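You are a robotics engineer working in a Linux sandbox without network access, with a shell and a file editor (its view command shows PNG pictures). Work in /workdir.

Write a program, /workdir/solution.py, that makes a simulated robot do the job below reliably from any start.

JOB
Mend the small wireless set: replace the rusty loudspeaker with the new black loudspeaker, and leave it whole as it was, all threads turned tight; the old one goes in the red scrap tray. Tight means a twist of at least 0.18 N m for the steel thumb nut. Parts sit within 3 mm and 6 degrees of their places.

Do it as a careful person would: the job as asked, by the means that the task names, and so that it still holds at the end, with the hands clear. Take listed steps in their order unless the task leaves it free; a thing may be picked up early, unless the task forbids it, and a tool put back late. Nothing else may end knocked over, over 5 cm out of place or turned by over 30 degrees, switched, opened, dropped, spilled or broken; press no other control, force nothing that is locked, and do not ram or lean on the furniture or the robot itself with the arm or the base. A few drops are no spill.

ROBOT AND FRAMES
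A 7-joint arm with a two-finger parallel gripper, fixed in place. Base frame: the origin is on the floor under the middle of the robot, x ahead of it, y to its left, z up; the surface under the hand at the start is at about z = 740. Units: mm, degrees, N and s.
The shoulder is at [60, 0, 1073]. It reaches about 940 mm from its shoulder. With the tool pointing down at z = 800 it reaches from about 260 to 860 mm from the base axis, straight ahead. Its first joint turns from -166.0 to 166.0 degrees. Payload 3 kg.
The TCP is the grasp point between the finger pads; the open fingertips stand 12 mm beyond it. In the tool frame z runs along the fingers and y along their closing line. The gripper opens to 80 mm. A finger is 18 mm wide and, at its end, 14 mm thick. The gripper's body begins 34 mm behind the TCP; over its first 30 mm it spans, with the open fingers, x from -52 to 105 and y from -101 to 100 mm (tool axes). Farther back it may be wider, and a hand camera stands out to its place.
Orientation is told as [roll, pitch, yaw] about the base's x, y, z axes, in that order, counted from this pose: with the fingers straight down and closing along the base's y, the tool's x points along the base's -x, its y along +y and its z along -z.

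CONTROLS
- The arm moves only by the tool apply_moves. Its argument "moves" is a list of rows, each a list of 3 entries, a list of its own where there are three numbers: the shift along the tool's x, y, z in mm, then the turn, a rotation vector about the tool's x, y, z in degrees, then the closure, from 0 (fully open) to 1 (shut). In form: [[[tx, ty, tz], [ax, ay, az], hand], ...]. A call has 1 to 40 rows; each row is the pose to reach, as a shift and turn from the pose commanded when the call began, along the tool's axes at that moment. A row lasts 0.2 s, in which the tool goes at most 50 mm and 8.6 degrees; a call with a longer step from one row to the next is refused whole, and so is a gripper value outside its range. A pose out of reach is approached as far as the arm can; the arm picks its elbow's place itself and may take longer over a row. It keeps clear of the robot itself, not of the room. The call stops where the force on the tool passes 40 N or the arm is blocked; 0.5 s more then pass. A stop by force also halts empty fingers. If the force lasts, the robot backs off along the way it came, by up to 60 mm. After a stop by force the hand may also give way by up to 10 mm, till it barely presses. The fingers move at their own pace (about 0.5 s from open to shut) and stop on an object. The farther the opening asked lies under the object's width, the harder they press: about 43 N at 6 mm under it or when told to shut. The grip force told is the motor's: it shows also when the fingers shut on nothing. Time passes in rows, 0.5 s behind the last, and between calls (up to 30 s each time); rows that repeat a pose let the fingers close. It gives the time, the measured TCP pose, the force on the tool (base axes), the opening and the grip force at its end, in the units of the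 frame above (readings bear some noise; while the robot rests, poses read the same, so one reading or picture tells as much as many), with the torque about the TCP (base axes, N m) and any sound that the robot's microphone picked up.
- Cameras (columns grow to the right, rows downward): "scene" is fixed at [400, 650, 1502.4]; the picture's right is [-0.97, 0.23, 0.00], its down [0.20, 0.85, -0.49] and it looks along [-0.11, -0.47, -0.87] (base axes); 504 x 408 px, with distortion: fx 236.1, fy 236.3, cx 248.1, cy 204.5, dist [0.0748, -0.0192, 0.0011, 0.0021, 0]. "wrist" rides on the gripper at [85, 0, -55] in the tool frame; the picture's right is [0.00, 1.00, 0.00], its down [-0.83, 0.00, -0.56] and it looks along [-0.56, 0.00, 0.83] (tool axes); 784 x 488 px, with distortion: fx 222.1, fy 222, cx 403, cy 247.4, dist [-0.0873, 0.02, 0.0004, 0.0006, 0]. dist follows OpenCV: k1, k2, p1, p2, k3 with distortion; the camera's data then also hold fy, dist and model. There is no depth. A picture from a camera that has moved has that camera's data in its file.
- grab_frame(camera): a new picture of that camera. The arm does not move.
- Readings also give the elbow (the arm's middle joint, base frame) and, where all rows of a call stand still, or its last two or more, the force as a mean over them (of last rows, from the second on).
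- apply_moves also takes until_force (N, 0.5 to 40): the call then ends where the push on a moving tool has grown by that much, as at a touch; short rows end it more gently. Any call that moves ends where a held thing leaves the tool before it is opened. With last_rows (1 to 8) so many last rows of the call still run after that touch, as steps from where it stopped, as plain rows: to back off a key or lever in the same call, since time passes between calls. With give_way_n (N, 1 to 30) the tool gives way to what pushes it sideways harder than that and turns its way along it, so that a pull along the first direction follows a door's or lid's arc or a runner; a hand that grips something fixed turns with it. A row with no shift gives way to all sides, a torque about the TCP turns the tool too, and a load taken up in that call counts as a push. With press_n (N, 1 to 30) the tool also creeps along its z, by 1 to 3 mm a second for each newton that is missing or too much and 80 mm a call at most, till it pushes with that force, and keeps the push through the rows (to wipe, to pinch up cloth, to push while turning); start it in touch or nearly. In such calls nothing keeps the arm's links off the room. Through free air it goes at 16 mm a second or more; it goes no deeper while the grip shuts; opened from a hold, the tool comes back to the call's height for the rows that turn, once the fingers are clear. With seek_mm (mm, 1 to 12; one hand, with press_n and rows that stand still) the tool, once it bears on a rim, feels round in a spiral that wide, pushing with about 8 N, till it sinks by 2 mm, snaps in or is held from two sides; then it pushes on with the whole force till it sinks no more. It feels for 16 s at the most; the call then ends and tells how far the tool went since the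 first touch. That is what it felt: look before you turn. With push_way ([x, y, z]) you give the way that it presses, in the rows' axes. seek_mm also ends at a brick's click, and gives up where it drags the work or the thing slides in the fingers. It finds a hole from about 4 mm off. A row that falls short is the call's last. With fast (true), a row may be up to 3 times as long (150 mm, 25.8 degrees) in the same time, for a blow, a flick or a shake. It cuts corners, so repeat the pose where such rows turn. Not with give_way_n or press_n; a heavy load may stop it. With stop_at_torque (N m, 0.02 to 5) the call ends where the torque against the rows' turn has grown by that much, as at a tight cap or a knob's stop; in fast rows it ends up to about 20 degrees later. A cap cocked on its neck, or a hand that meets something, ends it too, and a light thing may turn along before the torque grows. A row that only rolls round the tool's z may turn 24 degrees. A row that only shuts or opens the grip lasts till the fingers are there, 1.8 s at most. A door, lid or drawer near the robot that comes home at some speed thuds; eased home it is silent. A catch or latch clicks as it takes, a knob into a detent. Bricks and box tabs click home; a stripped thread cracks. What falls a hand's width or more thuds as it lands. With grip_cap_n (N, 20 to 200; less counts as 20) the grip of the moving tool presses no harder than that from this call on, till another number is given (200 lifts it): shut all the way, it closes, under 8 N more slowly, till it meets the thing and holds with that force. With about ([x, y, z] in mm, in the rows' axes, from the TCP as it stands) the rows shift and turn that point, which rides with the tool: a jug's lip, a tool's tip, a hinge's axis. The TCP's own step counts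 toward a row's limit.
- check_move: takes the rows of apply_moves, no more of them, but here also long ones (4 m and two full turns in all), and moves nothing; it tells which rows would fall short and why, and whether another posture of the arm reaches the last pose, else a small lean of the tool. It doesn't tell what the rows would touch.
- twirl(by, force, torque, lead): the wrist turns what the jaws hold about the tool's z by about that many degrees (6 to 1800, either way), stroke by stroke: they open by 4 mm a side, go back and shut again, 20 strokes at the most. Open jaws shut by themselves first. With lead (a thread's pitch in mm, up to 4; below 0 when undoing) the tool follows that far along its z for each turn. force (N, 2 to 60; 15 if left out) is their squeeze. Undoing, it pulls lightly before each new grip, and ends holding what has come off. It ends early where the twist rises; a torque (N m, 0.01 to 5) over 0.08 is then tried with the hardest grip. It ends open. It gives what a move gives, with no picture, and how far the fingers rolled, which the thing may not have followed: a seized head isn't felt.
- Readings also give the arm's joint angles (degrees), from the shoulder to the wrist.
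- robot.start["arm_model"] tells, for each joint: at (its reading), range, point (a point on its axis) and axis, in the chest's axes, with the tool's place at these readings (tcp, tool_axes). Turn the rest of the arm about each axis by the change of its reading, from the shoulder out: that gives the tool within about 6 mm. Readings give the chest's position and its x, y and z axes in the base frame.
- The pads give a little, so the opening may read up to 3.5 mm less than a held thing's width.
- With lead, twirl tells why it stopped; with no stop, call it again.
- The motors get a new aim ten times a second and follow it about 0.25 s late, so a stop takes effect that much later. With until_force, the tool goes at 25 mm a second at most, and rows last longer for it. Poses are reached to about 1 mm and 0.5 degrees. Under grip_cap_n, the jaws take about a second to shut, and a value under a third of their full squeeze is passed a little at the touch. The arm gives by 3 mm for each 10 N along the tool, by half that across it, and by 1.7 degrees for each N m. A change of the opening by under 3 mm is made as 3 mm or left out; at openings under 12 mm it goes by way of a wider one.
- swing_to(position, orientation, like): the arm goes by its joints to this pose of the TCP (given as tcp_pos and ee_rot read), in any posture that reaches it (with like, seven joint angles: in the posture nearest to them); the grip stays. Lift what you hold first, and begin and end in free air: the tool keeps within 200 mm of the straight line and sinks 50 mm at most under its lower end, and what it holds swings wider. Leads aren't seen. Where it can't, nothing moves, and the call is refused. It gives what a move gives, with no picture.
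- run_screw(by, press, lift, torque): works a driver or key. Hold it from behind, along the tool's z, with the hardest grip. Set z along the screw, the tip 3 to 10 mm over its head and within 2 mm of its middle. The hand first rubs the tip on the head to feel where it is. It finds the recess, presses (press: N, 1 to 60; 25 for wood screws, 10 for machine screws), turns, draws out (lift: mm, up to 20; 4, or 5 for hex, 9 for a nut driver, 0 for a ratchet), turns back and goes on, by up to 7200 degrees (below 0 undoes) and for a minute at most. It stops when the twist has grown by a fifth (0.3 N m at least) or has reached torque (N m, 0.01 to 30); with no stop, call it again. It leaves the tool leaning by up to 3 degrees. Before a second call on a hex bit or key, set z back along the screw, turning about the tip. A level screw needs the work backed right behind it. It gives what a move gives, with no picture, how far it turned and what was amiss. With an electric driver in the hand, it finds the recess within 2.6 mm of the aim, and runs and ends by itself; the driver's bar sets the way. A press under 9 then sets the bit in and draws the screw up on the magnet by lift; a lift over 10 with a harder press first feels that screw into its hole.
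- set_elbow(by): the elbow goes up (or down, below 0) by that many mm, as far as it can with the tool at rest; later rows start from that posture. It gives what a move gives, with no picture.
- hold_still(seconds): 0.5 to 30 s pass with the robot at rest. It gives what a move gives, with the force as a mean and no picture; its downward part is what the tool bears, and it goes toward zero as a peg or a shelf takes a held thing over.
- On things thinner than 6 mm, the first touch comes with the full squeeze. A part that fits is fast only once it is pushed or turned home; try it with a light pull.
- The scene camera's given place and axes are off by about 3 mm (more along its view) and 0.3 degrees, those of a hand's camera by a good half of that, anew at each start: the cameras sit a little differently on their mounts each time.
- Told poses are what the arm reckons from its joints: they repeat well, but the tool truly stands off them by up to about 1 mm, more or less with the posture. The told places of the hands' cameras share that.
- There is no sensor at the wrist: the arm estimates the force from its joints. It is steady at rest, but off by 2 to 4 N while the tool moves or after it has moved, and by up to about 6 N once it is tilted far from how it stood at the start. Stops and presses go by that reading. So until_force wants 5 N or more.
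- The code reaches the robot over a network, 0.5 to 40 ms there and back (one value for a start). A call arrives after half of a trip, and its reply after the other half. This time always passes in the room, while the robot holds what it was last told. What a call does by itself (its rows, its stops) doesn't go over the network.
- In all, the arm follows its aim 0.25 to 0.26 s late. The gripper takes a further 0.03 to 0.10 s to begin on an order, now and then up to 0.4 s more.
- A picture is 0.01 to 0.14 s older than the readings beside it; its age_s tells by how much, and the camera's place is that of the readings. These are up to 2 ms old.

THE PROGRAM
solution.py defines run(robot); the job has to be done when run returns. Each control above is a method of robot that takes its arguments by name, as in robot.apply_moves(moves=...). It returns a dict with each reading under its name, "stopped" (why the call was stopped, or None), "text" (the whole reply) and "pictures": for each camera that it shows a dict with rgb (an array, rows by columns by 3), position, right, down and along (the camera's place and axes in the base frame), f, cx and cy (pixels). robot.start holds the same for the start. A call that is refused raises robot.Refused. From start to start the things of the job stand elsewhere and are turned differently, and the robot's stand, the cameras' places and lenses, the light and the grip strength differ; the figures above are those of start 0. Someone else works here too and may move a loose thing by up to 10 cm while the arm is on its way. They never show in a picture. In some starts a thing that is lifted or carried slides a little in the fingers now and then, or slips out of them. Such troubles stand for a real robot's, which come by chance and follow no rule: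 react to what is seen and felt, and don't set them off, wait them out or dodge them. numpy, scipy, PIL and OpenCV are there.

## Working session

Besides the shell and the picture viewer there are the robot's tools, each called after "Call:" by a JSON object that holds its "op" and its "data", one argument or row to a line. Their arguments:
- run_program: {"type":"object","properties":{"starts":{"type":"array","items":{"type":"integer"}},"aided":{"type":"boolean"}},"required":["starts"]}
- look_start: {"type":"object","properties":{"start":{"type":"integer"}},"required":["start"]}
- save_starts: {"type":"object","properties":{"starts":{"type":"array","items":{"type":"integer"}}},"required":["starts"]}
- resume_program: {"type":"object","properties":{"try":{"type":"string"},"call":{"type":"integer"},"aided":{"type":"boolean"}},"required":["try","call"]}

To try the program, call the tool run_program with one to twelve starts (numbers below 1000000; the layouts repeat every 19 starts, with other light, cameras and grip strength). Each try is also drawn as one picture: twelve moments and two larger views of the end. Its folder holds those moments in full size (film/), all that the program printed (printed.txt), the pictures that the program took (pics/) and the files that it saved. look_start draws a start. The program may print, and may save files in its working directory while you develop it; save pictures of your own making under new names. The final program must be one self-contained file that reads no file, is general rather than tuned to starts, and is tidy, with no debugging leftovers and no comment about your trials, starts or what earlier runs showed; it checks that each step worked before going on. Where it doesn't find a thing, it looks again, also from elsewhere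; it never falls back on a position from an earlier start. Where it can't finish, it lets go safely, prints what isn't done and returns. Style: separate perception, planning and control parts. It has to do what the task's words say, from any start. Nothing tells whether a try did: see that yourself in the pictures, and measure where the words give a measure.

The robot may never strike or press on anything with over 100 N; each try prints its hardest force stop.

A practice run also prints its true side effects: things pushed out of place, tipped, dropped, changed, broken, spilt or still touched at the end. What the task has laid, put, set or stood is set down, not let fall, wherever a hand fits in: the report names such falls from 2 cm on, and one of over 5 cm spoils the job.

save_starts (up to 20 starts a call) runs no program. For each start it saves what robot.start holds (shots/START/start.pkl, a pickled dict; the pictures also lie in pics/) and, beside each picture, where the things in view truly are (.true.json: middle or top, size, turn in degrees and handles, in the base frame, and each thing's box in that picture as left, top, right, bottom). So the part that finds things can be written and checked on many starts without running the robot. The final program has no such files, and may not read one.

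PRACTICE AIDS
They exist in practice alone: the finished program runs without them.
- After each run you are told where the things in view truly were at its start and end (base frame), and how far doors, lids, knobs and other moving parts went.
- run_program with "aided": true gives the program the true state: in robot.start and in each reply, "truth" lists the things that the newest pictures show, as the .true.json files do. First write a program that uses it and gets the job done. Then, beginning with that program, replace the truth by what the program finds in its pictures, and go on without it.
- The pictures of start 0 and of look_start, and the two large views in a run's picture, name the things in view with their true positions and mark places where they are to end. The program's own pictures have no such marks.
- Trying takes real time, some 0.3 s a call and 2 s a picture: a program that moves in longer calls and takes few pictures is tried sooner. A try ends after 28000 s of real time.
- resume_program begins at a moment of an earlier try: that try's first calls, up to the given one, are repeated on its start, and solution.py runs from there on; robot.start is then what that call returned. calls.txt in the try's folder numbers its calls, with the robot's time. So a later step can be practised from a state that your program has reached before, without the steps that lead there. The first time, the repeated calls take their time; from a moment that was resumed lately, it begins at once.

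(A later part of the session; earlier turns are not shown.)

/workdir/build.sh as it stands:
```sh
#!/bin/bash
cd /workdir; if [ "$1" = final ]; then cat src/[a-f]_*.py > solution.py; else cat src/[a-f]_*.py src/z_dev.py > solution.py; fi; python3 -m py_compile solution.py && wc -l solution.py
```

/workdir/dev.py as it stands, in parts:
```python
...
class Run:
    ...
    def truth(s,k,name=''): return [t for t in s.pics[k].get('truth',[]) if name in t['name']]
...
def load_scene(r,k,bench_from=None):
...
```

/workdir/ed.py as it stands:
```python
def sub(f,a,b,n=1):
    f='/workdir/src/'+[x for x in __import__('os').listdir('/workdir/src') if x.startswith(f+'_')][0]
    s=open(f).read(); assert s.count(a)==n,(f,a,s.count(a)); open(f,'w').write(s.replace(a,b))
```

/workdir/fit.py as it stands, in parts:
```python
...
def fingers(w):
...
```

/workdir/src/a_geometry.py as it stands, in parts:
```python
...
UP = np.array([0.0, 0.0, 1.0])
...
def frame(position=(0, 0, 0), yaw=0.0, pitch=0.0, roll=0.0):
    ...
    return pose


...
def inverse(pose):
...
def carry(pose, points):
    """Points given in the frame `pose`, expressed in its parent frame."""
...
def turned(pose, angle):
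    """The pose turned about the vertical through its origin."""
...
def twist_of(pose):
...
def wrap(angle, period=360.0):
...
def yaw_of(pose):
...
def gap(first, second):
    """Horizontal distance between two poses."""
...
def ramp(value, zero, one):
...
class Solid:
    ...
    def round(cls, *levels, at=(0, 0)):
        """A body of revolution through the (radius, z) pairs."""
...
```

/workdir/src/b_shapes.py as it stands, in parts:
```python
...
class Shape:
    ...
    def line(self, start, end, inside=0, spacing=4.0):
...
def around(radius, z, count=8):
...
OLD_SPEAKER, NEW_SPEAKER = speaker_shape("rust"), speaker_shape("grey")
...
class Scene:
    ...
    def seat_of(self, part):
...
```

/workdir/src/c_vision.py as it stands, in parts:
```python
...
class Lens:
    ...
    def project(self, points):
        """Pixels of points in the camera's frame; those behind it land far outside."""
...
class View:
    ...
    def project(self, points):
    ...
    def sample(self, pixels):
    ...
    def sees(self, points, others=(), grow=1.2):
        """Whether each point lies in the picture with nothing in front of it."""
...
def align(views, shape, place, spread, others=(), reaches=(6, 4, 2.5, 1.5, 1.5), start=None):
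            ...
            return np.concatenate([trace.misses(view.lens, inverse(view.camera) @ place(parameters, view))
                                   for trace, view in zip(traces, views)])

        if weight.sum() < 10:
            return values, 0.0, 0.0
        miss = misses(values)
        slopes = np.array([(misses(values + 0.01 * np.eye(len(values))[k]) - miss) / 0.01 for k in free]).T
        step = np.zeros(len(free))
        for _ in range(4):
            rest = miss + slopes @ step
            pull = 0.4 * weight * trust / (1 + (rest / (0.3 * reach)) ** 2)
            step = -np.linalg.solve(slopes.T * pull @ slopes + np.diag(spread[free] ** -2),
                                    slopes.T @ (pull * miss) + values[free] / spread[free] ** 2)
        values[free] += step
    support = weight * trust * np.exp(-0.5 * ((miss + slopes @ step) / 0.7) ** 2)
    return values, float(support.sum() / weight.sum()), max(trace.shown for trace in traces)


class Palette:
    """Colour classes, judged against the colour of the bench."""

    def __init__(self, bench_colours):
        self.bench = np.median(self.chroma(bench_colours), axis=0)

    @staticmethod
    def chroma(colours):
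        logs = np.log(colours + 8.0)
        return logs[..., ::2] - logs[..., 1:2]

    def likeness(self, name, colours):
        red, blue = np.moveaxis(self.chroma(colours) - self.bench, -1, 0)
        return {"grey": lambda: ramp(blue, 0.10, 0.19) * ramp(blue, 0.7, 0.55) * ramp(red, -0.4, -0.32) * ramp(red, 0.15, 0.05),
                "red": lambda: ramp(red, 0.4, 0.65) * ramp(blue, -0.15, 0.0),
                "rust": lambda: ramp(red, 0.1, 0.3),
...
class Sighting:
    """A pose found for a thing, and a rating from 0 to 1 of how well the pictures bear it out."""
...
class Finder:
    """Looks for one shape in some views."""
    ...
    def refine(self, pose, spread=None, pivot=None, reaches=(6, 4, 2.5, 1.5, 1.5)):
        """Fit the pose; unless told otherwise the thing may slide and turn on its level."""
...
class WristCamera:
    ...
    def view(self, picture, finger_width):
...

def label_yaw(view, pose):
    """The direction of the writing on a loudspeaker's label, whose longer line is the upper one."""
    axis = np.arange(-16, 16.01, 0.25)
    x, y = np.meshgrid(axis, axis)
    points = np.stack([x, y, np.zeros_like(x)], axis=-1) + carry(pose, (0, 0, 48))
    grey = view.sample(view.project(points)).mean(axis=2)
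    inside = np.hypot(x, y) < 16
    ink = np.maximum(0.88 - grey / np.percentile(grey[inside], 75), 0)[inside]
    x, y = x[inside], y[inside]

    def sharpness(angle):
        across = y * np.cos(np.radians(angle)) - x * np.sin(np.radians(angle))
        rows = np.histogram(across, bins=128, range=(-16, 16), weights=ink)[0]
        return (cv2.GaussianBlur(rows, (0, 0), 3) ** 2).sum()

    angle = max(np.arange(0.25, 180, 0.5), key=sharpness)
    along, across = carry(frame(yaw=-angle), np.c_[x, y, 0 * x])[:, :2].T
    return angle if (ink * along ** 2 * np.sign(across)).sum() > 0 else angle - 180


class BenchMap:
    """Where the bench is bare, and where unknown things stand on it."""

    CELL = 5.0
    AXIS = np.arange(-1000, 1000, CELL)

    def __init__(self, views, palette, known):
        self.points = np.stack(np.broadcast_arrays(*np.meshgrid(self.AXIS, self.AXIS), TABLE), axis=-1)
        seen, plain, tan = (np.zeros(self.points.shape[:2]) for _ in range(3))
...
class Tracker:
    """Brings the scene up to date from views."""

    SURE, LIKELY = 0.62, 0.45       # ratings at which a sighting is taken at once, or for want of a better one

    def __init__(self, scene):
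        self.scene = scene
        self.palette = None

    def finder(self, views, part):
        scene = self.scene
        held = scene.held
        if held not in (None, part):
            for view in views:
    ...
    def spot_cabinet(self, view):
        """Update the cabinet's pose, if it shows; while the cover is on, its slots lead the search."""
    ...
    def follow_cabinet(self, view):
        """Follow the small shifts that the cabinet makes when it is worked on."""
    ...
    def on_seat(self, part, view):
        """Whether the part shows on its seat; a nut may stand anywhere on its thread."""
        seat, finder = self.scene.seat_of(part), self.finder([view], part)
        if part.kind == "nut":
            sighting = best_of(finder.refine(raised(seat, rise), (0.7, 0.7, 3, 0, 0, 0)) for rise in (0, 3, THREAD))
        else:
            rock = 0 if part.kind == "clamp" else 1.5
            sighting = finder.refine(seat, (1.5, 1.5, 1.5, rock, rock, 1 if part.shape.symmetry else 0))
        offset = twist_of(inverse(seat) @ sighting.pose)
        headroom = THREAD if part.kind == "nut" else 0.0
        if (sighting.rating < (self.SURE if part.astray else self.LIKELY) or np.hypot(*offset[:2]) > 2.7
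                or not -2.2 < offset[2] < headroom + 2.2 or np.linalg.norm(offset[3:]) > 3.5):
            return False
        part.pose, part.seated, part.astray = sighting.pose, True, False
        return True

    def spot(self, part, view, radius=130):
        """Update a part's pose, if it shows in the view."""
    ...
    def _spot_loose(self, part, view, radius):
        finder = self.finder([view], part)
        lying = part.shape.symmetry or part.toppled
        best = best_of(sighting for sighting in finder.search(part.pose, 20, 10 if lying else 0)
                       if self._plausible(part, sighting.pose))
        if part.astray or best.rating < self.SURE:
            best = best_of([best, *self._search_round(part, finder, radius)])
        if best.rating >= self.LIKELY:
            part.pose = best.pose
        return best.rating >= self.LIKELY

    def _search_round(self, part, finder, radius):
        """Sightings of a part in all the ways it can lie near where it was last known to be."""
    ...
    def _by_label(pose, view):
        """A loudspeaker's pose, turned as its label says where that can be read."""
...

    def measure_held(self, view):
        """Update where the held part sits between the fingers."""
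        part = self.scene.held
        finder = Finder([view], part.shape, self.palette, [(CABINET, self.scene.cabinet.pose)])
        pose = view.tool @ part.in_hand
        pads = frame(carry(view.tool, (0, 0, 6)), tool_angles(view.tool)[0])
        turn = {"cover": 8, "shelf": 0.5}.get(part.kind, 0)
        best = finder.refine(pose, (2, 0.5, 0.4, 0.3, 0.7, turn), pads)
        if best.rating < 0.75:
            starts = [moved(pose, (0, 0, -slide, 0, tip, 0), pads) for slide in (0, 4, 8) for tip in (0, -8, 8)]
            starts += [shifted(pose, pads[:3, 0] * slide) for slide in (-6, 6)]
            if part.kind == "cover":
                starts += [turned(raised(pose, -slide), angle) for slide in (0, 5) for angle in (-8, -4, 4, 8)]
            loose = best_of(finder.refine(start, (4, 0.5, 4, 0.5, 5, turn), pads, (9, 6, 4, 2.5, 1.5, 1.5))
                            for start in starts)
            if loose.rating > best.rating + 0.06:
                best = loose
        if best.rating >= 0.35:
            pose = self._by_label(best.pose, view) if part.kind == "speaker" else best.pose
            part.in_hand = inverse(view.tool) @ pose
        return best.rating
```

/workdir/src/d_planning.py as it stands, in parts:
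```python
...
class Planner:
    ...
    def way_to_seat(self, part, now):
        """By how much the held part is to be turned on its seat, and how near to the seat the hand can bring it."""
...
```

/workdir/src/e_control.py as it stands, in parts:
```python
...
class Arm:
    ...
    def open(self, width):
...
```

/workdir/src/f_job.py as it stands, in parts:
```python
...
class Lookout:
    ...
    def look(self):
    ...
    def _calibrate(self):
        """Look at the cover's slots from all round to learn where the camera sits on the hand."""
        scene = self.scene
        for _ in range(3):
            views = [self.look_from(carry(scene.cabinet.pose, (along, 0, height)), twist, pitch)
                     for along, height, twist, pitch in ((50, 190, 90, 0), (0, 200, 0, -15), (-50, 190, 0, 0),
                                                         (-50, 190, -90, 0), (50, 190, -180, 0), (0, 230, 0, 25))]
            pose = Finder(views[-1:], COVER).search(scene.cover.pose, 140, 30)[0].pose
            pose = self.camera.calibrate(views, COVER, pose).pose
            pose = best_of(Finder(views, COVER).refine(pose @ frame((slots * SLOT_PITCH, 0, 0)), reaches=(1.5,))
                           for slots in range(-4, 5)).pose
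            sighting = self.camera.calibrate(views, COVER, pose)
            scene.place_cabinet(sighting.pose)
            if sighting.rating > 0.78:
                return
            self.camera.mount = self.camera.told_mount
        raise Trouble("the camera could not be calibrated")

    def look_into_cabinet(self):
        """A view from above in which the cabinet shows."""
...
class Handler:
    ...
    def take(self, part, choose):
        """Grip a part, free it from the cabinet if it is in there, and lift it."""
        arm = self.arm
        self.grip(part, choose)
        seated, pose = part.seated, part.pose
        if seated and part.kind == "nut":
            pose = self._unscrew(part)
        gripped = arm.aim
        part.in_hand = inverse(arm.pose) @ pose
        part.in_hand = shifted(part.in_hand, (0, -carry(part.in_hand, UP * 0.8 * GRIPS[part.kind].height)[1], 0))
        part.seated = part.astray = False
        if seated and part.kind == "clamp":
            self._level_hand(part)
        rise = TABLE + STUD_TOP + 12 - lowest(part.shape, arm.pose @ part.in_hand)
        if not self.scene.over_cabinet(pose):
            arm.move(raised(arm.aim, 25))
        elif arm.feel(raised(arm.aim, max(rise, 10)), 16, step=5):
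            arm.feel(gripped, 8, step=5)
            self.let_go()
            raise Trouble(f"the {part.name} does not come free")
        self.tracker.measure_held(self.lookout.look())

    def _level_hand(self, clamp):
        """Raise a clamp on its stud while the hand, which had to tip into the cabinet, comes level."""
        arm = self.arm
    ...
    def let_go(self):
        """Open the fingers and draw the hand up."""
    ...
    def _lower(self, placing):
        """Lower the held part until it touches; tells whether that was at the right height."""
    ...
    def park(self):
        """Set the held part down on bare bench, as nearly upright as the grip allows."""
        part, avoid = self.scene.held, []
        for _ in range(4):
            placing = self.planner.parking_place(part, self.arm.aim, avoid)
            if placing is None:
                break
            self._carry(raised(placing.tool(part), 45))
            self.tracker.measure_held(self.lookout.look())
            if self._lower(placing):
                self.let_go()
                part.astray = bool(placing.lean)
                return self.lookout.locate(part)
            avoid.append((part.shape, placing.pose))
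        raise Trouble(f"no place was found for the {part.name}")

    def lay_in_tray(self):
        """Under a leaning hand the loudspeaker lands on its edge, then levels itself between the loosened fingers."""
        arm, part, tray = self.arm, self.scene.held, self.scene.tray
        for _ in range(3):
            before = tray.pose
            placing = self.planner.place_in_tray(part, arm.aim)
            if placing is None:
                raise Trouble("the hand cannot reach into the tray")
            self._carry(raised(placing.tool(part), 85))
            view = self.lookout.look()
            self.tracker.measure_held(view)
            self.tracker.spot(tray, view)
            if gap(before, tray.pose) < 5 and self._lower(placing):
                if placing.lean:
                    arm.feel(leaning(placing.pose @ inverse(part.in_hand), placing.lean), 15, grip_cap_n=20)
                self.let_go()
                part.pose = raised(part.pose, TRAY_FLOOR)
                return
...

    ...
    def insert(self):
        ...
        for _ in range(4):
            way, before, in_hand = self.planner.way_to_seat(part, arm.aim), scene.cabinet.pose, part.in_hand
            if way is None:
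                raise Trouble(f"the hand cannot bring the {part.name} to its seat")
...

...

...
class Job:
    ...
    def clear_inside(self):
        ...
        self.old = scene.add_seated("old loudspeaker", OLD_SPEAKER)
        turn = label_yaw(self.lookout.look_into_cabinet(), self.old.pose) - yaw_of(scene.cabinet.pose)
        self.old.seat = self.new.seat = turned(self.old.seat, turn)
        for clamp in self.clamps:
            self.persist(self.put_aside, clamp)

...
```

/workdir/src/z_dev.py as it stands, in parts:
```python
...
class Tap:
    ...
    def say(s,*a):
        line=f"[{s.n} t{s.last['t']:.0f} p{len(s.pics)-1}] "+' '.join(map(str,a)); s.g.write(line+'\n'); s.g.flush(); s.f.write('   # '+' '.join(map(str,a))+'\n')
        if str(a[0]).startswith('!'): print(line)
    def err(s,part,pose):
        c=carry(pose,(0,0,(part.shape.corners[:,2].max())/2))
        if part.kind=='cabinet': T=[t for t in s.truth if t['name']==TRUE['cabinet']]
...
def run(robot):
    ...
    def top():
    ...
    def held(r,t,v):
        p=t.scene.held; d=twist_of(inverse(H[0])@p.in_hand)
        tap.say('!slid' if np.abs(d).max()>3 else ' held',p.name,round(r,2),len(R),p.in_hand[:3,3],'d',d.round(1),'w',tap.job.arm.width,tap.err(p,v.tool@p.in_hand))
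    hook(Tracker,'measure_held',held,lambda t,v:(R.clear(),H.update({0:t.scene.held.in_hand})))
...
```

View /workdir/v/a.png

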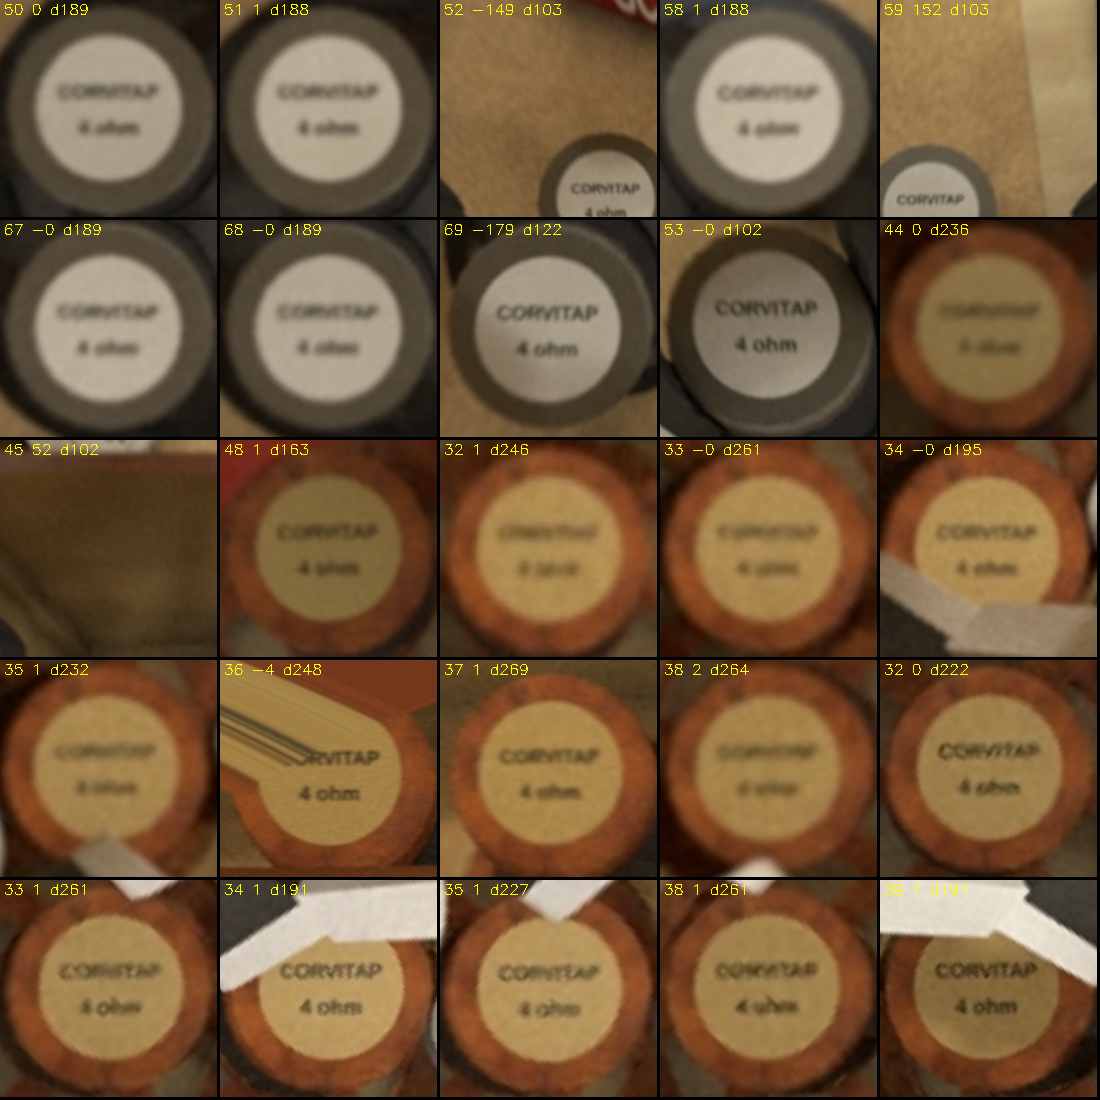

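```bash
cd /workdir && cat > e1.py <<'EOF'
from ed import sub
import re
s=open('src/c_vision.py').read()
a=s.index('def label_yaw'); b=s.index('class BenchMap')
s=s[:a]+'''def read_label(view, pose):
    """A loudspeaker's pose, turned as the two lines of writing on its label run; the upper line is the longer."""
    x, y = np.meshgrid(*[np.arange(-18, 18.01, 0.25)] * 2)
    if not view.sees(carry(pose, around(13, 48))).all():
        return Sighting(pose, 0.0)
    grey = view.sample(view.project(carry(pose, np.dstack([x, y, np.full_like(x, 48)])))).mean(axis=2)
    grey = cv2.GaussianBlur(grey, (0, 0), 2)
    paper = cv2.morphologyEx(grey, cv2.MORPH_CLOSE, cv2.getStructuringElement(cv2.MORPH_ELLIPSE, (27, 27)))
    ink = ((1 - grey / (paper + 1)) * ramp(np.hypot(x, y), 16, 15)).astype(np.float32)
    lines = sum(np.exp(-0.5 * ((y - row) / 1.4) ** 2) * ramp(np.abs(x), half + 1.5, half - 1.5)
                for row, half in ((4, 12.5), (-5, 7.5)))[8:-8, 8:-8].astype(np.float32)

    def match(angle):
        upright = cv2.warpAffine(ink, cv2.getRotationMatrix2D((72, 72), float(angle), 1), ink.shape)
        return cv2.matchTemplate(upright, lines, cv2.TM_CCOEFF_NORMED).max()

    rough = max(range(0, 360, 4), key=match)
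    angle = max(rough + np.arange(-4, 4.1, 0.5), key=match)
    return Sighting(pose @ frame(yaw=angle), float(match(angle)))


'''+s[b:]
a=s.index('    @staticmethod\n    def _by_label'); b=s.index('    def measure_held')
s=s[:a]+'''    def _by_label(self, pose, view):
        sighting = read_label(view, pose)
        return sighting.pose if sighting.rating > self.LEGIBLE else pose

'''+s[b:]
open('src/c_vision.py','w').write(s)
sub('c','''for want of a better one
''','''for want of a better one
    LEGIBLE = 0.7
''')
EOF
python3 e1.py; cat > t5.py <<'EOF'
from dev import *
for st in (0,7,14):
  r=Run(22,st); out=[]
  for k in range(9,min(len(r.pics),72)):
    v=r.view(k)
    for tn,shape in (('new black',NEW_SPEAKER),('rusty',OLD_SPEAKER)):
        t=r.truth(k,tn)
        if not t or t[0]['tilt']>3: continue
        t=t[0]; P=frame(np.array(t['centre'])-UP*24,t['yaw']); d=np.linalg.norm(carry(P,UP*48)-v.eye)
        if d>330: continue
        P=Finder([v],shape).refine(P,(2,2,0,0,0,0)).pose
        s=read_label(v,turned(P,77)); 
        if s.rating: out.append(f"{k}{tn[0]}:d{d:.0f}:{s.rating:.2f}:{wrap(yaw_of(s.pose)-t['yaw']):.1f}")
  print(st,' '.join(out))
r=Run(22,0)
for k in (44,45):
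    sc,tr,pl=load_scene(r,k); v=r.view(k); p=next(q for q in sc.parts if q.name[:3]=='old'); tr.spot_cabinet(v)
    s=tr.finder([v],p).refine(sc.seat_of(p),(1.5,1.5,1.5,1.5,1.5,0)); print(s.rating,twist_of(inverse(sc.seat_of(p))@s.pose))
EOF
time python3 t5.py; grep -E "calib|scan" runs/022_start*/steps.log | cut -c1-170
```

```text
0 29r:d173:0.45:9.0 32r:d229:0.97:1.0 38r:d266:0.96:0.5 43n:d251:0.97:0.5 44r:d237:0.97:0.0 45r:d166:0.96:0.0 46r:d103:0.93:0.5 47n:d303:0.96:0.0 47r:d101:0.90:0.0 48r:d163:0.95:1.0 49r:d163:0.96:0.5 50n:d189:0.97:0.0 50r:d302:0.96:0.0 51n:d189:0.97:0.5 52n:d122:0.95:0.0 53n:d102:0.93:0.0 54n:d102:0.94:1.0 55n:d102:0.93:0.5 56n:d102:0.92:1.5 57n:d165:0.96:0.5 58n:d187:0.97:1.0 59n:d121:0.95:0.5 60n:d100:0.94:-0.5 61n:d102:0.91:-1.0 62n:d101:0.91:-0.5 63n:d102:0.94:1.5 64n:d163:0.96:0.0 65n:d189:0.97:0.0 65r:d313:0.95:1.0 66n:d123:0.93:0.0 67n:d189:0.97:0.0 67r:d312:0.94:0.0 68n:d189:0.97:0.0 68r:d313:0.96:1.0 69n:d122:0.93:0.0 70n:d189:0.97:0.0 70r:d312:0.94:1.0 71n:d189:0.97:0.0 71r:d312:0.94:0.5
7 13n:d225:0.75:4.0 14n:d238:0.96:1.0 26r:d245:0.64:5.5 31n:d305:0.96:1.0 32r:d246:0.96:0.0 33r:d261:0.96:0.0 37r:d270:0.95:0.5 38r:d265:0.97:1.0 43n:d244:0.96:0.5 44r:d234:0.96:0.0 45r:d163:0.94:1.0 46r:d101:0.92:0.5
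14 11n:d256:0.95:0.5 12n:d267:0.95:0.5 29r:d167:0.35:-10.5 32r:d222:0.94:0.5 33r:d261:0.94:0.5 34n:d283:0.95:0.5 35n:d298:0.95:0.5 43n:d233:0.94:0.5 44r:d231:0.94:0.0 45r:d160:0.93:0.0 46r:d97:0.91:0.5
0.7227517311402535 [ 1.52 -1.04  2.89 -0.35 -0.8   0.  ]
0.6473155040120164 [ 1.5  -1.26  2.57 -0.22 -0.62  0.  ]
runs/022_start0/steps.log:[6 t6 p2]  scan cover 0.95/15 3 [709.28 217.25 836.  ] 77.5
runs/022_start0/steps.log:[28 t35 p8]  calib 0.92 [-0.37  1.7  -0.08 -0.15  0.22  0.04] [712.03 218.92 836.04]
runs/022_start0/steps.log:[28 t35 p8]  calib 0.92 [-0.38  1.71 -0.09 -0.15  0.23  0.05] [712.03 218.92 836.06]
runs/022_start0/steps.log:[28 t35 p8]  scan speaker 0.91/15 3 [449.6 428.4 740. ] 0.0
runs/022_start0/steps.log:[28 t35 p8]  scan tray 0.83/15 3 [574.4  592.35 740.  ] -44.4
runs/022_start14/steps.log:[6 t6 p2]  scan cover 0.81/15 3 [ 660.27 -205.59  836.  ] -81.0
runs/022_start14/steps.log:[28 t35 p8]  calib 0.96 [ 0.52 -0.56  5.37  0.1   0.07  0.02] [ 661.29 -213.22  836.5 ]
runs/022_start14/steps.log:[28 t35 p8]  calib 0.96 [ 0.49 -0.44  5.2   0.11  0.08  0.  ] [ 661.28 -213.22  836.7 ]
runs/022_start14/steps.log:[28 t35 p8]  scan speaker 0.93/15 3 [707.09  61.7  740.  ] 0.0
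runs/022_start14/steps.log:[28 t35 p8]  scan tray 0.93/15 3 [927.32 111.79 740.  ] 0.5
runs/022_start7/steps.log:[6 t6 p2]  scan cover 0.96/15 3 [777.68 292.93 836.  ] -61.7
runs/022_start7/steps.log:[28 t36 p8]  calib 0.91 [ 0.18 -0.33  1.64  0.14 -0.06 -0.18] [776.87 294.21 835.75]
runs/022_start7/steps.log:[28 t36 p8]  calib 0.91 [ 0.2  -0.43  1.78  0.14 -0.06 -0.18] [776.88 294.21 835.57]
runs/022_start7/steps.log:[28 t36 p8]  scan speaker 0.92/15 3 [404.62 504.34 740.  ] 0.0
runs/022_start7/steps.log:[28 t36 p8]  scan tray 0.73/15 3 [575.49 661.32 740.  ] -45.2
real	0m9.494s
user	0m9.802s
sys	0m0.092s
```

```bash
cd /workdir && cat > e2.py <<'EOF'
from ed import sub
sub('c','LEGIBLE = 0.7','LEGIBLE = 0.8')
sub('c','''            sighting = finder.refine(seat, (1.5, 1.5, 1.5, rock, rock, 1 if part.shape.symmetry else 0))
''','''            lift, turn = (0, 0) if part.kind == "speaker" else (1.5, 1 if part.shape.symmetry else 0)
            sighting = finder.refine(seat, (1.5, 1.5, lift, rock, rock, turn))
''')
sub('c','''        """Update where the held part sits between the fingers."""
        part = self.scene.held
''','''        """Update where the held part sits between the fingers; tells whether it has stayed as it was."""
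        part = self.scene.held
        before = part.in_hand
''')
sub('c','''        return best.rating

''','''        return bool(np.abs(twist_of(inverse(before) @ part.in_hand)).max() < 4)

''')
sub('f','''            self.tracker.measure_held(self.lookout.look())
            if self._lower(placing):
                self.let_go()
''','''            if not self.tracker.measure_held(self.lookout.look()):
                continue
            if self._lower(placing):
                self.let_go()
''')
sub('f','''        part, avoid = self.scene.held, []
        for _ in range(4):''','''        part, avoid = self.scene.held, []
        for _ in range(6):''')
sub('f','''        for _ in range(3):
            before = tray.pose''','''        for _ in range(4):
            before = tray.pose''')
sub('f','''            self.tracker.measure_held(view)
            self.tracker.spot(tray, view)
            if gap(before, tray.pose) < 5 and self._lower(placing):''','''            steady = self.tracker.measure_held(view)
            self.tracker.spot(tray, view)
            if steady and gap(before, tray.pose) < 5 and self._lower(placing):''')
sub('f','''            way, before, in_hand = self.planner.way_to_seat(part, arm.aim), scene.cabinet.pose, part.in_hand
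''','''            way, before = self.planner.way_to_seat(part, arm.aim), scene.cabinet.pose
''')
sub('f','''            self.tracker.measure_held(view)
            self.tracker.spot_cabinet(view)
            slid = twist_of(inverse(in_hand) @ part.in_hand)
            if gap(before, scene.cabinet.pose) < 8 and np.abs(slid).max() < 3:
                break
''','''            steady = self.tracker.measure_held(view)
            self.tracker.spot_cabinet(view)
            if steady and gap(before, scene.cabinet.pose) < 8:
                break
''')
sub('f','''                self.tracker.measure_held(view)
                self.tracker.follow_cabinet(view)
''','''                if not self.tracker.measure_held(view):
                    break
                self.tracker.follow_cabinet(view)
''')
sub('f','''        turn = label_yaw(self.lookout.look_into_cabinet(), self.old.pose) - yaw_of(scene.cabinet.pose)
        self.old.seat = self.new.seat = turned(self.old.seat, turn)
''','''        self.tracker.spot(self.old, self.lookout.look_into_cabinet())
        self.old.seat = self.new.seat = turned(self.old.seat, yaw_of(self.old.pose) - yaw_of(scene.cabinet.pose))
''')
sub('z',"if str(a[0]).startswith('!'): print(line)","if str(a[0]).startswith('!'):\n            s.k=getattr(s,'k',0)+1\n            if s.k<8 or a[0][:2]=='!E': print(line[:130])")
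sub('z',"p.name,round(r,2),len(R)","p.name,top()")
EOF
python3 e2.py && ./build.sh && grep -n "label_yaw" src/*
```

```text
2144 solution.py
```

Call:
{"op": "run_program", "data": {
  "starts": [14,7,0,3],
  "aided": true
}}

```text
start 14: the program crashed; ended at 128 s after 78 calls; force stops 0; side effects: none; picture: runs/023_start14/film.png
truly, at the start (base frame, mm): midget radio cabinet middle [654.0, -214.0, 798.0], turned -81.0 degrees; new black loudspeaker middle [707.0, 63.0, 764.0], turned -76.0 degrees; midget back cover middle [661.0, -213.0, 848.0], turned -81.0 degrees; steel thumb nut middle [649.0, -142.0, 848.0], turned -81.0 degrees; steel thumb nut middle [672.0, -284.0, 848.0], turned -81.0 degrees; red scrap tray top [926.0, 112.0, 744.0], turned 90.0 degrees
truly, at the end (base frame, mm): midget radio cabinet middle [652.0, -201.0, 798.0], turned -81.0 degrees; new black loudspeaker middle [707.0, 63.0, 764.0], turned -76.0 degrees; midget back cover middle [659.0, -200.0, 848.0], turned -81.0 degrees; steel thumb nut middle [648.0, -129.0, 853.0], turned 154.0 degrees; steel thumb nut middle [670.0, -271.0, 848.0], turned -81.0 degrees; radio leaflet middle [1047.0, -221.0, 873.0], turned -90.0 degrees; red scrap tray middle [926.0, 112.0, 754.0], turned -90.0 degrees
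Traceback (most recent call last):
  File "solution.py", line 2141, in run
    try: main(Job(tap),tap) if 'main' in globals() else real_run(tap)
                                                        ~~~~~~~~^^^^^
  File "solution.py", line 2060, in run
    stage()
    ~~~~~^^
  File "solution.py", line 1941, in open_back
    self.persist(self.put_aside, part)
    ~~~~~~~~~~~~^^^^^^^^^^^^^^^^^^^^^^
  File "solution.py", line 1983, in persist
    return step(part)
  File "solution.py", line 2107, in g
    r=f(self,*a,**k)
  File "solution.py", line 2012, in put_aside
    self.handler.take(part, self.planner.any_grip)
    ~~~~~~~~~~~~~~~~~^^^^^^^^^^^^^^^^^^^^^^^^^^^^^
  File "solution.py", line 2107, in g
    r=f(self,*a,**k)
  File "solution.py", line 1721, in take
    raise Trouble(f"the {part.name} does not come free")
          ~~~~~~~^^^^^^^^^^^^^^^^^^^^^^^^^^^^^^^^^^^^^^^
  File "solution.py", line 2138, in trouble
    def trouble(self,*a): Exception.__init__(self,*a); tap.say('!TROUBLE',*a,tap.last['tcp_pos'])
                                                       ~~~~~~~^^^^^^^^^^^^^^^^^^^^^^^^^^^^^^^^^^^
  File "solution.py", line 2090, in say
    s.k=getattr(s,'k',0)+1
        ~~~~~~~~~~~~~~~~^~
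TypeError: unsupported operand type(s) for +: 'function' and 'int'

During handling of the above exception, another exception occurred:

Traceback (most recent call last):
  File "solution.py", line 2142, in run
    except Exception: tap.say('!EXCEPTION'); print(traceback.format_exc()[-1100:])
                      ~~~~~~~^^^^^^^^^^^^^^
  File "solution.py", line 2090, in say
    s.k=getattr(s,'k',0)+1
        ~~~~~~~~~~~~~~~~^~
TypeError: unsupported operand type(s) for +: 'function' and 'int'

start 7: the program crashed; ended at 454 s after 269 calls; force stops 0; side effects: none; picture: runs/023_start7/film.png
truly, at the start (base frame, mm): midget radio cabinet middle [771.0, 291.0, 798.0], turned -62.0 degrees; new black loudspeaker middle [405.0, 506.0, 764.0], turned -86.0 degrees; midget back cover middle [777.0, 295.0, 848.0], turned -62.0 degrees; steel thumb nut middle [743.0, 358.0, 848.0], turned -62.0 degrees; steel thumb nut middle [811.0, 231.0, 848.0], turned -62.0 degrees; red scrap tray top [576.0, 663.0, 744.0], turned 135.0 degrees
truly, at the end (base frame, mm): midget radio cabinet middle [772.0, 291.0, 798.0], turned -62.0 degrees; new black loudspeaker middle [405.0, 506.0, 764.0], turned -86.0 degrees; white speaker clamp middle [611.0, 140.0, 764.0], turned -124.0 degrees; white speaker clamp middle [573.0, 472.0, 764.0], turned -57.0 degrees; plywood shelf middle [412.0, 290.0, 757.0], turned -46.0 degrees; blue battery pack middle [381.0, 260.0, 755.0], turned -46.0 degrees; red wireless module middle [442.0, 320.0, 755.0], turned -46.0 degrees; midget back cover middle [98.0, 619.0, 751.0], turned -45.0 degrees; steel thumb nut middle [521.0, 390.0, 747.0], turned 53.0 degrees; steel thumb nut middle [681.0, 40.0, 747.0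], turned 51.0 degrees; rusty loudspeaker middle [572.0, 659.0, 768.0], turned 111.0 degrees; red scrap tray top [576.0, 663.0, 744.0], turned 135.0 degrees; red scrap tray middle [576.0, 663.0, 754.0], turned -45.0 degrees; folded blue t-shirt middle [343.0, 850.0, 769.0], turned -44.0 degrees; folded blue t-shirt middle [346.0, 857.0, 749.0], turned -46.0 degrees
Traceback (most recent call last):
  File "solution.py", line 2141, in run
    try: main(Job(tap),tap) if 'main' in globals() else real_run(tap)
                                                        ~~~~~~~~^^^^^
  File "solution.py", line 2060, in run
    stage()
    ~~~~~^^
  File "solution.py", line 1931, in <lambda>
    ("fit the new loudspeaker", lambda: self.persist(self.fit, self.new)),
                                        ~~~~~~~~~~~~^^^^^^^^^^^^^^^^^^^^
  File "solution.py", line 1983, in persist
    return step(part)
  File "solution.py", line 2107, in g
    r=f(self,*a,**k)
  File "solution.py", line 2034, in fit
    self.handler.take(part, self.planner.grip_for_fitting)
    ~~~~~~~~~~~~~~~~~^^^^^^^^^^^^^^^^^^^^^^^^^^^^^^^^^^^^^
  File "solution.py", line 2107, in g
    r=f(self,*a,**k)
  File "solution.py", line 1705, in take
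    self.grip(part, choose)
    ~~~~~~~~~^^^^^^^^^^^^^^
  File "solution.py", line 1694, in grip
    if self._reach_for(part, tool):
       ~~~~~~~~~~~~~~~^^^^^^^^^^^^
  File "solution.py", line 2108, in g
    if after: after(r,self,*a)
              ~~~~~^^^^^^^^^^^
  File "solution.py", line 2133, in <lambda>
    hook(Handler,'_reach_for',lambda r,h,p,t:r or tap.say('!reach again',p.name,p.pose[:3,3].round()))
                                                  ~~~~~~~^^^^^^^^^^^^^^^^^^^^^^^^^^^^^^^^^^^^^^^^^^^^
  File "solution.py", line 2090, in say
    s.k=getattr(s,'k',0)+1
        ~~~~~~~~~~~~~~~~^~
TypeError: unsupported operand type(s) for +: 'function' and 'int'

During handling of the above exception, another exception occurred:

Traceback (most recent call last):
  File "solution.py", line 2142, in run
    except Exception: tap.say('!EXCEPTION'); print(traceback.format_exc()[-1100:])
                      ~~~~~~~^^^^^^^^^^^^^^
  File "solution.py", line 2090, in say
    s.k=getattr(s,'k',0)+1
        ~~~~~~~~~~~~~~~~^~
TypeError: unsupported operand type(s) for +: 'function' and 'int'

start 0: the program crashed; ended at 379 s after 234 calls; force stops 0; side effects: none; picture: runs/023_start0/film.png
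truly, at the start (base frame, mm): midget radio cabinet middle [706.0, 221.0, 798.0], turned -103.0 degrees; new black loudspeaker middle [451.0, 429.0, 764.0], turned -24.0 degrees; midget back cover middle [713.0, 219.0, 848.0], turned -103.0 degrees; steel thumb nut middle [729.0, 289.0, 848.0], turned -103.0 degrees; steel thumb nut middle [698.0, 149.0, 848.0], turned -103.0 degrees; red scrap tray top [576.0, 593.0, 744.0], turned 135.0 degrees; red scrap tray middle [576.0, 593.0, 754.0], turned -45.0 degrees; folded blue t-shirt middle [343.0, 779.0, 769.0], turned -44.0 degrees; folded blue t-shirt middle [346.0, 786.0, 749.0], turned -46.0 degrees
truly, at the end (base frame, mm): midget radio cabinet middle [704.0, 220.0, 798.0], turned -102.0 degrees; new black loudspeaker middle [451.0, 429.0, 764.0], turned -24.0 degrees; white speaker clamp middle [434.0, 353.0, 764.0], turned -116.0 degrees; white speaker clamp middle [751.0, -49.0, 764.0], turned -65.0 degrees; plywood shelf middle [460.0, 230.0, 757.0], turned -77.0 degrees; blue battery pack middle [418.0, 221.0, 756.0], turned -77.0 degrees; red wireless module middle [502.0, 240.0, 755.0], turned -77.0 degrees; midget back cover middle [110.0, 561.0, 751.0], turned -46.0 degrees; steel thumb nut middle [580.0, 11.0, 747.0], turned -123.0 degrees; steel thumb nut middle [660.0, -30.0, 747.0], turned -104.0 degrees; rusty loudspeaker middle [711.0, 219.0, 774.0], turned -102.0 degrees; red scrap tray top [576.0, 593.0, 744.0], turned 135.0 degrees; red scrap tray middle [576.0, 593.0, 754.0], turned -45.0 degrees; folded blue t-shirt middle [343.0, 779.0, 769.0], turned -44.0 degrees; folded blue t-shirt middle [346.0, 786.0, 749.0], turned -46.0 degrees
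ap) if 'main' in globals() else real_run(tap)
                                                        ~~~~~~~~^^^^^
  File "solution.py", line 2060, in run
    stage()
    ~~~~~^^
  File "solution.py", line 1957, in clear_inside
    self.persist(self.put_aside, clamp)
    ~~~~~~~~~~~~^^^^^^^^^^^^^^^^^^^^^^^
  File "solution.py", line 1983, in persist
    return step(part)
  File "solution.py", line 2107, in g
    r=f(self,*a,**k)
  File "solution.py", line 2013, in put_aside
    self.handler.park()
    ~~~~~~~~~~~~~~~~~^^
  File "solution.py", line 2107, in g
    r=f(self,*a,**k)
  File "solution.py", line 1776, in park
    self._carry(raised(placing.tool(part), 45))
    ~~~~~~~~~~~^^^^^^^^^^^^^^^^^^^^^^^^^^^^^^^^
  File "solution.py", line 1756, in _carry
    self.arm.travel(tool, hanging=max(12, tool[2, 3] - lowest(part.shape, tool @ part.in_hand)))
    ~~~~~~~~~~~~~~~^^^^^^^^^^^^^^^^^^^^^^^^^^^^^^^^^^^^^^^^^^^^^^^^^^^^^^^^^^^^^^^^^^^^^^^^^^^^^
  File "solution.py", line 1467, in travel
    self._insist(self.follow(poses + [target]), target)
                 ~~~~~~~~~~~^^^^^^^^^^^^^^^^^^
  File "solution.py", line 1418, in follow
    if self._take_reading(self.robot.apply_moves(moves=rows, **options)):
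       ~~~~~~~~~~~~~~~~~~^^^^^^^^^^^^^^^^^^^^^^^^^^^^^^^^^^^^^^^^^^^^^^^
  File "solution.py", line 1408, in _take_reading
    raise Dropped("the part has left the fingers")
          ~~~~~~~^^^^^^^^^^^^^^^^^^^^^^^^^^^^^^^^^
  File "solution.py", line 2138, in trouble
    def trouble(self,*a): Exception.__init__(self,*a); tap.say('!TROUBLE',*a,tap.last['tcp_pos'])
                                                       ~~~~~~~^^^^^^^^^^^^^^^^^^^^^^^^^^^^^^^^^^^
  File "solution.py", line 2090, in say
    s.k=getattr(s,'k',0)+1
        ~~~~~~~~~~~~~~~~^~
TypeError: unsupported operand type(s) for +: 'function' and 'int'

During handling of the above exception, another exception occurred:

Traceback (most recent call last):
  File "solution.py", line 2142, in run
    except Exception: tap.say('!EXCEPTION'); print(traceback.format_exc()[-1100:])
                      ~~~~~~~^^^^^^^^^^^^^^
  File "solution.py", line 2090, in say
    s.k=getattr(s,'k',0)+1
        ~~~~~~~~~~~~~~~~^~
TypeError: unsupported operand type(s) for +: 'function' and 'int'

start 3: the program crashed; ended at 415 s after 257 calls; force stops 0; side effects: none; picture: runs/023_start3/film.png
truly, at the start (base frame, mm): midget radio cabinet middle [607.0, 414.0, 798.0], turned -52.0 degrees; new black loudspeaker middle [331.0, 467.0, 764.0], turned 104.0 degrees; midget back cover middle [613.0, 419.0, 848.0], turned -52.0 degrees; steel thumb nut middle [568.0, 475.0, 848.0], turned -52.0 degrees; steel thumb nut middle [658.0, 363.0, 848.0], turned -52.0 degrees; red scrap tray top [505.0, 663.0, 744.0], turned 135.0 degrees
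truly, at the end (base frame, mm): midget radio cabinet middle [605.0, 413.0, 798.0], turned -52.0 degrees; new black loudspeaker middle [369.0, 424.0, 764.0], turned 105.0 degrees; white speaker clamp middle [541.0, 162.0, 764.0], turned -89.0 degrees; white speaker clamp middle [690.0, 151.0, 764.0], turned -64.0 degrees; plywood shelf middle [631.0, 2.0, 757.0], turned -47.0 degrees; blue battery pack middle [600.0, -28.0, 756.0], turned -47.0 degrees; red wireless module middle [663.0, 31.0, 755.0], turned -47.0 degrees; midget back cover middle [100.0, 614.0, 751.0], turned -47.0 degrees; steel thumb nut middle [469.0, 241.0, 747.0], turned 55.0 degrees; steel thumb nut middle [389.0, 341.0, 747.0], turned 62.0 degrees; rusty loudspeaker middle [499.0, 656.0, 768.0], turned 161.0 degrees; red scrap tray top [505.0, 663.0, 744.0], turned 135.0 degrees; red scrap tray middle [505.0, 663.0, 754.0], turned -45.0 degrees; folded blue t-shirt middle [273.0, 850.0, 769.0], turned -44.0 degrees; folded blue t-shirt middle [275.0, 857.0, 749.0], turned -46.0 degrees
Traceback (most recent call last):
  File "solution.py", line 2141, in run
    try: main(Job(tap),tap) if 'main' in globals() else real_run(tap)
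                                                        ~~~~~~~~^^^^^
  File "solution.py", line 2060, in run
    stage()
    ~~~~~^^
  File "solution.py", line 1931, in <lambda>
    ("fit the new loudspeaker", lambda: self.persist(self.fit, self.new)),
                                        ~~~~~~~~~~~~^^^^^^^^^^^^^^^^^^^^
  File "solution.py", line 1983, in persist
    return step(part)
  File "solution.py", line 2107, in g
    r=f(self,*a,**k)
  File "solution.py", line 2034, in fit
    self.handler.take(part, self.planner.grip_for_fitting)
    ~~~~~~~~~~~~~~~~~^^^^^^^^^^^^^^^^^^^^^^^^^^^^^^^^^^^^^
  File "solution.py", line 2107, in g
    r=f(self,*a,**k)
  File "solution.py", line 1705, in take
    self.grip(part, choose)
    ~~~~~~~~~^^^^^^^^^^^^^^
  File "solution.py", line 1694, in grip
    if self._reach_for(part, tool):
       ~~~~~~~~~~~~~~~^^^^^^^^^^^^
  File "solution.py", line 2108, in g
    if after: after(r,self,*a)
              ~~~~~^^^^^^^^^^^
  File "solution.py", line 2133, in <lambda>
    hook(Handler,'_reach_for',lambda r,h,p,t:r or tap.say('!reach again',p.name,p.pose[:3,3].round()))
                                                  ~~~~~~~^^^^^^^^^^^^^^^^^^^^^^^^^^^^^^^^^^^^^^^^^^^^
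  File "solution.py", line 2090, in say
    s.k=getattr(s,'k',0)+1
        ~~~~~~~~~~~~~~~~^~
TypeError: unsupported operand type(s) for +: 'function' and 'int'

During handling of the above exception, another exception occurred:

Traceback (most recent call last):
  File "solution.py", line 2142, in run
    except Exception: tap.say('!EXCEPTION'); print(traceback.format_exc()[-1100:])
                      ~~~~~~~^^^^^^^^^^^^^^
  File "solution.py", line 2090, in say
    s.k=getattr(s,'k',0)+1
        ~~~~~~~~~~~~~~~~^~
TypeError: unsupported operand type(s) for +: 'function' and 'int'
```

```bash
cd /workdir && python3 - <<'EOF'
from ed import sub
sub('z',"s.k=getattr(s,'k',0)+1","s.k+=1")
sub('z',"s.n=0; s.pics","s.n=s.k=0; s.pics")
EOF
./build.sh; sed -n '/PUT_ASIDE/,$p' runs/023_start14/calls.log | cut -c1-175 | sed 's/\[//g; s/\]//g; s/, /,/g' | awk 'NR<24 || NR>46'
```

```text
2144 solution.py
   # PUT_ASIDE thumb nut
   # TAKE thumb nut
29 apply 1 {} t48.3 661.0,-204.8,970.4 0.0,25.1,-19.0 F1.3,-0.6,-0.3 T0.09,0.14,-0.03 w44.0 J-18,38,-2,76,1,92,0 
30 swing 0 {} t50.0 649.5,-142.4,960.1 -0.1,0.0,31.4 F0.4,-1.3,-2.1 T0.31,0.04,0.0 w44.0 J-14,17,0,113,0,50,-45 
31 grab_ 0 {} t50.0 649.5,-142.4,960.1 -0.1,0.0,31.4 F0.4,-1.3,-2.1 T0.31,0.04,0.0 w44.0 J-14,17,0,113,0,50,-45 
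   #   cab True 0.99/10  661.   -213.43 -80.79 err 0.1 -0.5  0.  dy
   #  seat thumb nut True 0.88/3  0.17 -0.1   1.44  0.    0.    0.   err 0.4 -0.5  0.9 dyaw0.0 tilt0.0/0
32 apply 4 {} t51.6 649.8,-142.4,884.6 0.0,0.1,31.3 F0.0,-0.7,0.1 T-0.01,0.06,0.06 w44.0 J-14,24,0,115,0,41,-45 
33 grab_ 0 {} t51.6 649.8,-142.4,884.6 0.0,0.1,31.3 F0.0,-0.7,0.1 T-0.01,0.06,0.06 w44.0 J-14,24,0,115,0,41,-45 
   #   cab True 0.99/10  661.15 -213.17 -80.73 err 0.2 -0.3  0.  dy
   #  seat thumb nut True 0.56/3 -0.1   0.13  1.38  0.    0.    0.   err0.7 0.  0.9 dyaw0.0 tilt0.0/0
34 apply 6 {'until_force': 9} t53.7 649.8,-142.3,865.7 0.0,0.1,31.3 F1.3,-0.9,0.6 T0.16,0.16,0.07 w44.0 J-14,26,0,115,0,39,-45 
35 apply 6 {'until_force': 9} t55.4 649.6,-142.2,856.6 0.0,0.1,31.3 F0.2,-0.7,-0.9 T0.13,0.16,0.17 w44.0 J-14,27,0,115,0,38,-45 
36 apply 1 {'grip_cap_n': 200} t56.8 649.3,-141.6,855.8 -0.1,0.1,31.5 F1.2,-0.7,0.6 T0.43,0.46,0.05 w24.8 J-14,27,0,115,0,38,-45 
37 apply 7 {} t58.7 650.3,-141.2,856.1 0.0,0.0,-179.8 F3.3,-1.0,-2.5 T0.04,0.07,0.01 w24.8 J-40,31,28,114,-22,40,-180 
38 apply 1 {} t59.6 649.3,-141.7,856.2 0.0,0.0,179.8 F1.6,-1.4,-1.8 T0.1,0.17,-0.02 w35.8 J-40,31,27,114,-21,40,-179 
39 apply 2 {} t60.5 649.4,-141.7,856.2 0.1,0.0,179.7 F1.7,-1.4,-1.8 T0.11,0.18,-0.02 w35.8 J-40,30,27,114,-21,40,-179 
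40 apply 12 {} t63.5 649.0,-142.3,856.9 0.2,0.1,-102.8 F0.4,-0.2,-0.2 T0.13,0.06,-0.06 w35.8 J9,29,-23,115,18,39,77 
41 apply 1 {'grip_cap_n': 30} t64.8 649.7,-141.3,856.7 0.1,0.2,-102.2 F1.5,-1.0,-0.6 T0.3,-0.01,-0.08 w24.8 J9,29,-23,115,18,39,77 
42 apply 12 {} t67.7 649.5,-141.2,857.5 0.0,-0.1,168.0 F0.1,-2.3,-0.2 T0.18,0.05,-0.08 w24.8 J-38,30,25,114,-19,40,-169 
43 apply 1 {} t68.6 649.6,-141.1,857.6 -0.1,-0.1,167.9 F0.5,-1.3,-0.5 T0.21,0.03,-0.09 w35.8 J-37,30,25,114,-19,40,-169 
44 apply 2 {} t69.5 649.5,-141.2,857.5 -0.1,-0.1,167.9 F0.5,-1.4,-0.5 T0.21,0.04,-0.09 w35.8 J-37,30,25,114,-19,40,-169 
45 apply 12 {} t72.5 649.8,-141.3,857.2 0.2,0.3,-104.5 F2.0,-0.1,-2.2 T-0.05,0.18,-0.03 w35.8 J10,30,-24,114,19,39,79 
68 apply 12 {} t111.7 648.6,-141.1,860.9 -0.1,-0.1,168.3 F-0.4,0.8,-1.0 T0.24,0.04,-0.08 w24.8 J-37,29,24,115,-18,40,-170 
69 apply 1 {} t112.7 648.8,-142.0,860.8 -0.1,-0.1,167.8 F1.2,-1.9,0.7 T0.29,0.1,-0.04 w35.8 J-37,29,24,114,-18,40,-170 
70 apply 2 {} t113.6 648.8,-141.9,860.8 -0.1,-0.1,167.8 F1.4,-1.9,0.8 T0.29,0.11,-0.05 w35.8 J-37,29,24,114,-18,40,-170 
71 apply 12 {} t116.5 648.9,-141.7,860.4 0.2,0.2,-105.1 F-0.3,-1.1,-1.9 T0.22,-0.07,0.07 w35.8 J10,29,-24,115,18,40,80 
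72 apply 1 {'grip_cap_n': 30} t117.6 649.0,-141.5,860.7 0.2,0.2,-104.5 F1.2,-1.4,-2.6 T0.16,0.12,0.06 w24.8 J9,29,-24,115,18,40,79 
73 apply 12 {} t120.5 649.4,-141.0,861.6 0.1,0.2,167.8 F0.5,-1.4,1.4 T0.29,0.2,0.07 w24.8 J-38,29,25,115,-19,40,-168 
74 apply 1 {'grip_cap_n': 200} t121.8 649.4,-141.0,861.6 0.2,0.2,167.8 F0.7,-2.0,1.1 T0.26,0.2,0.06 w24.5 J-38,29,25,115,-19,40,-168 
75 apply 7 {'until_force': 16} t123.8 649.1,-138.7,877.8 -0.8,-0.1,167.9 F1.6,5.1,-8.1 T0.26,0.26,-0.08 w24.6 J-39,28,27,115,-17,42,-170 stopped in row
76 apply 6 {'until_force': 8} t125.1 650.1,-137.9,875.9 -0.8,-0.1,167.6 F0.6,-2.1,-14.2 T0.6,-0.13,-0.08 w24.5 J-39,28,27,115,-17,42,-170 stopped in ro
77 apply 1 {} t126.0 650.2,-137.9,876.3 -0.4,0.3,167.6 F-0.4,-0.5,0.4 T0.12,0.0,0.1 w43.5 J-39,28,26,115,-18,41,-169 
78 apply 5 {} t127.5 649.8,-137.7,955.8 -0.4,0.2,167.6 F0.1,-0.8,-0.6 T0.18,0.02,-0.15 w43.5 J-41,20,30,113,-12,50,-173 
   # !TROUBLE the thumb nut does not come free 649.8,-137.7,955.8
   # !EXCEPTION
```

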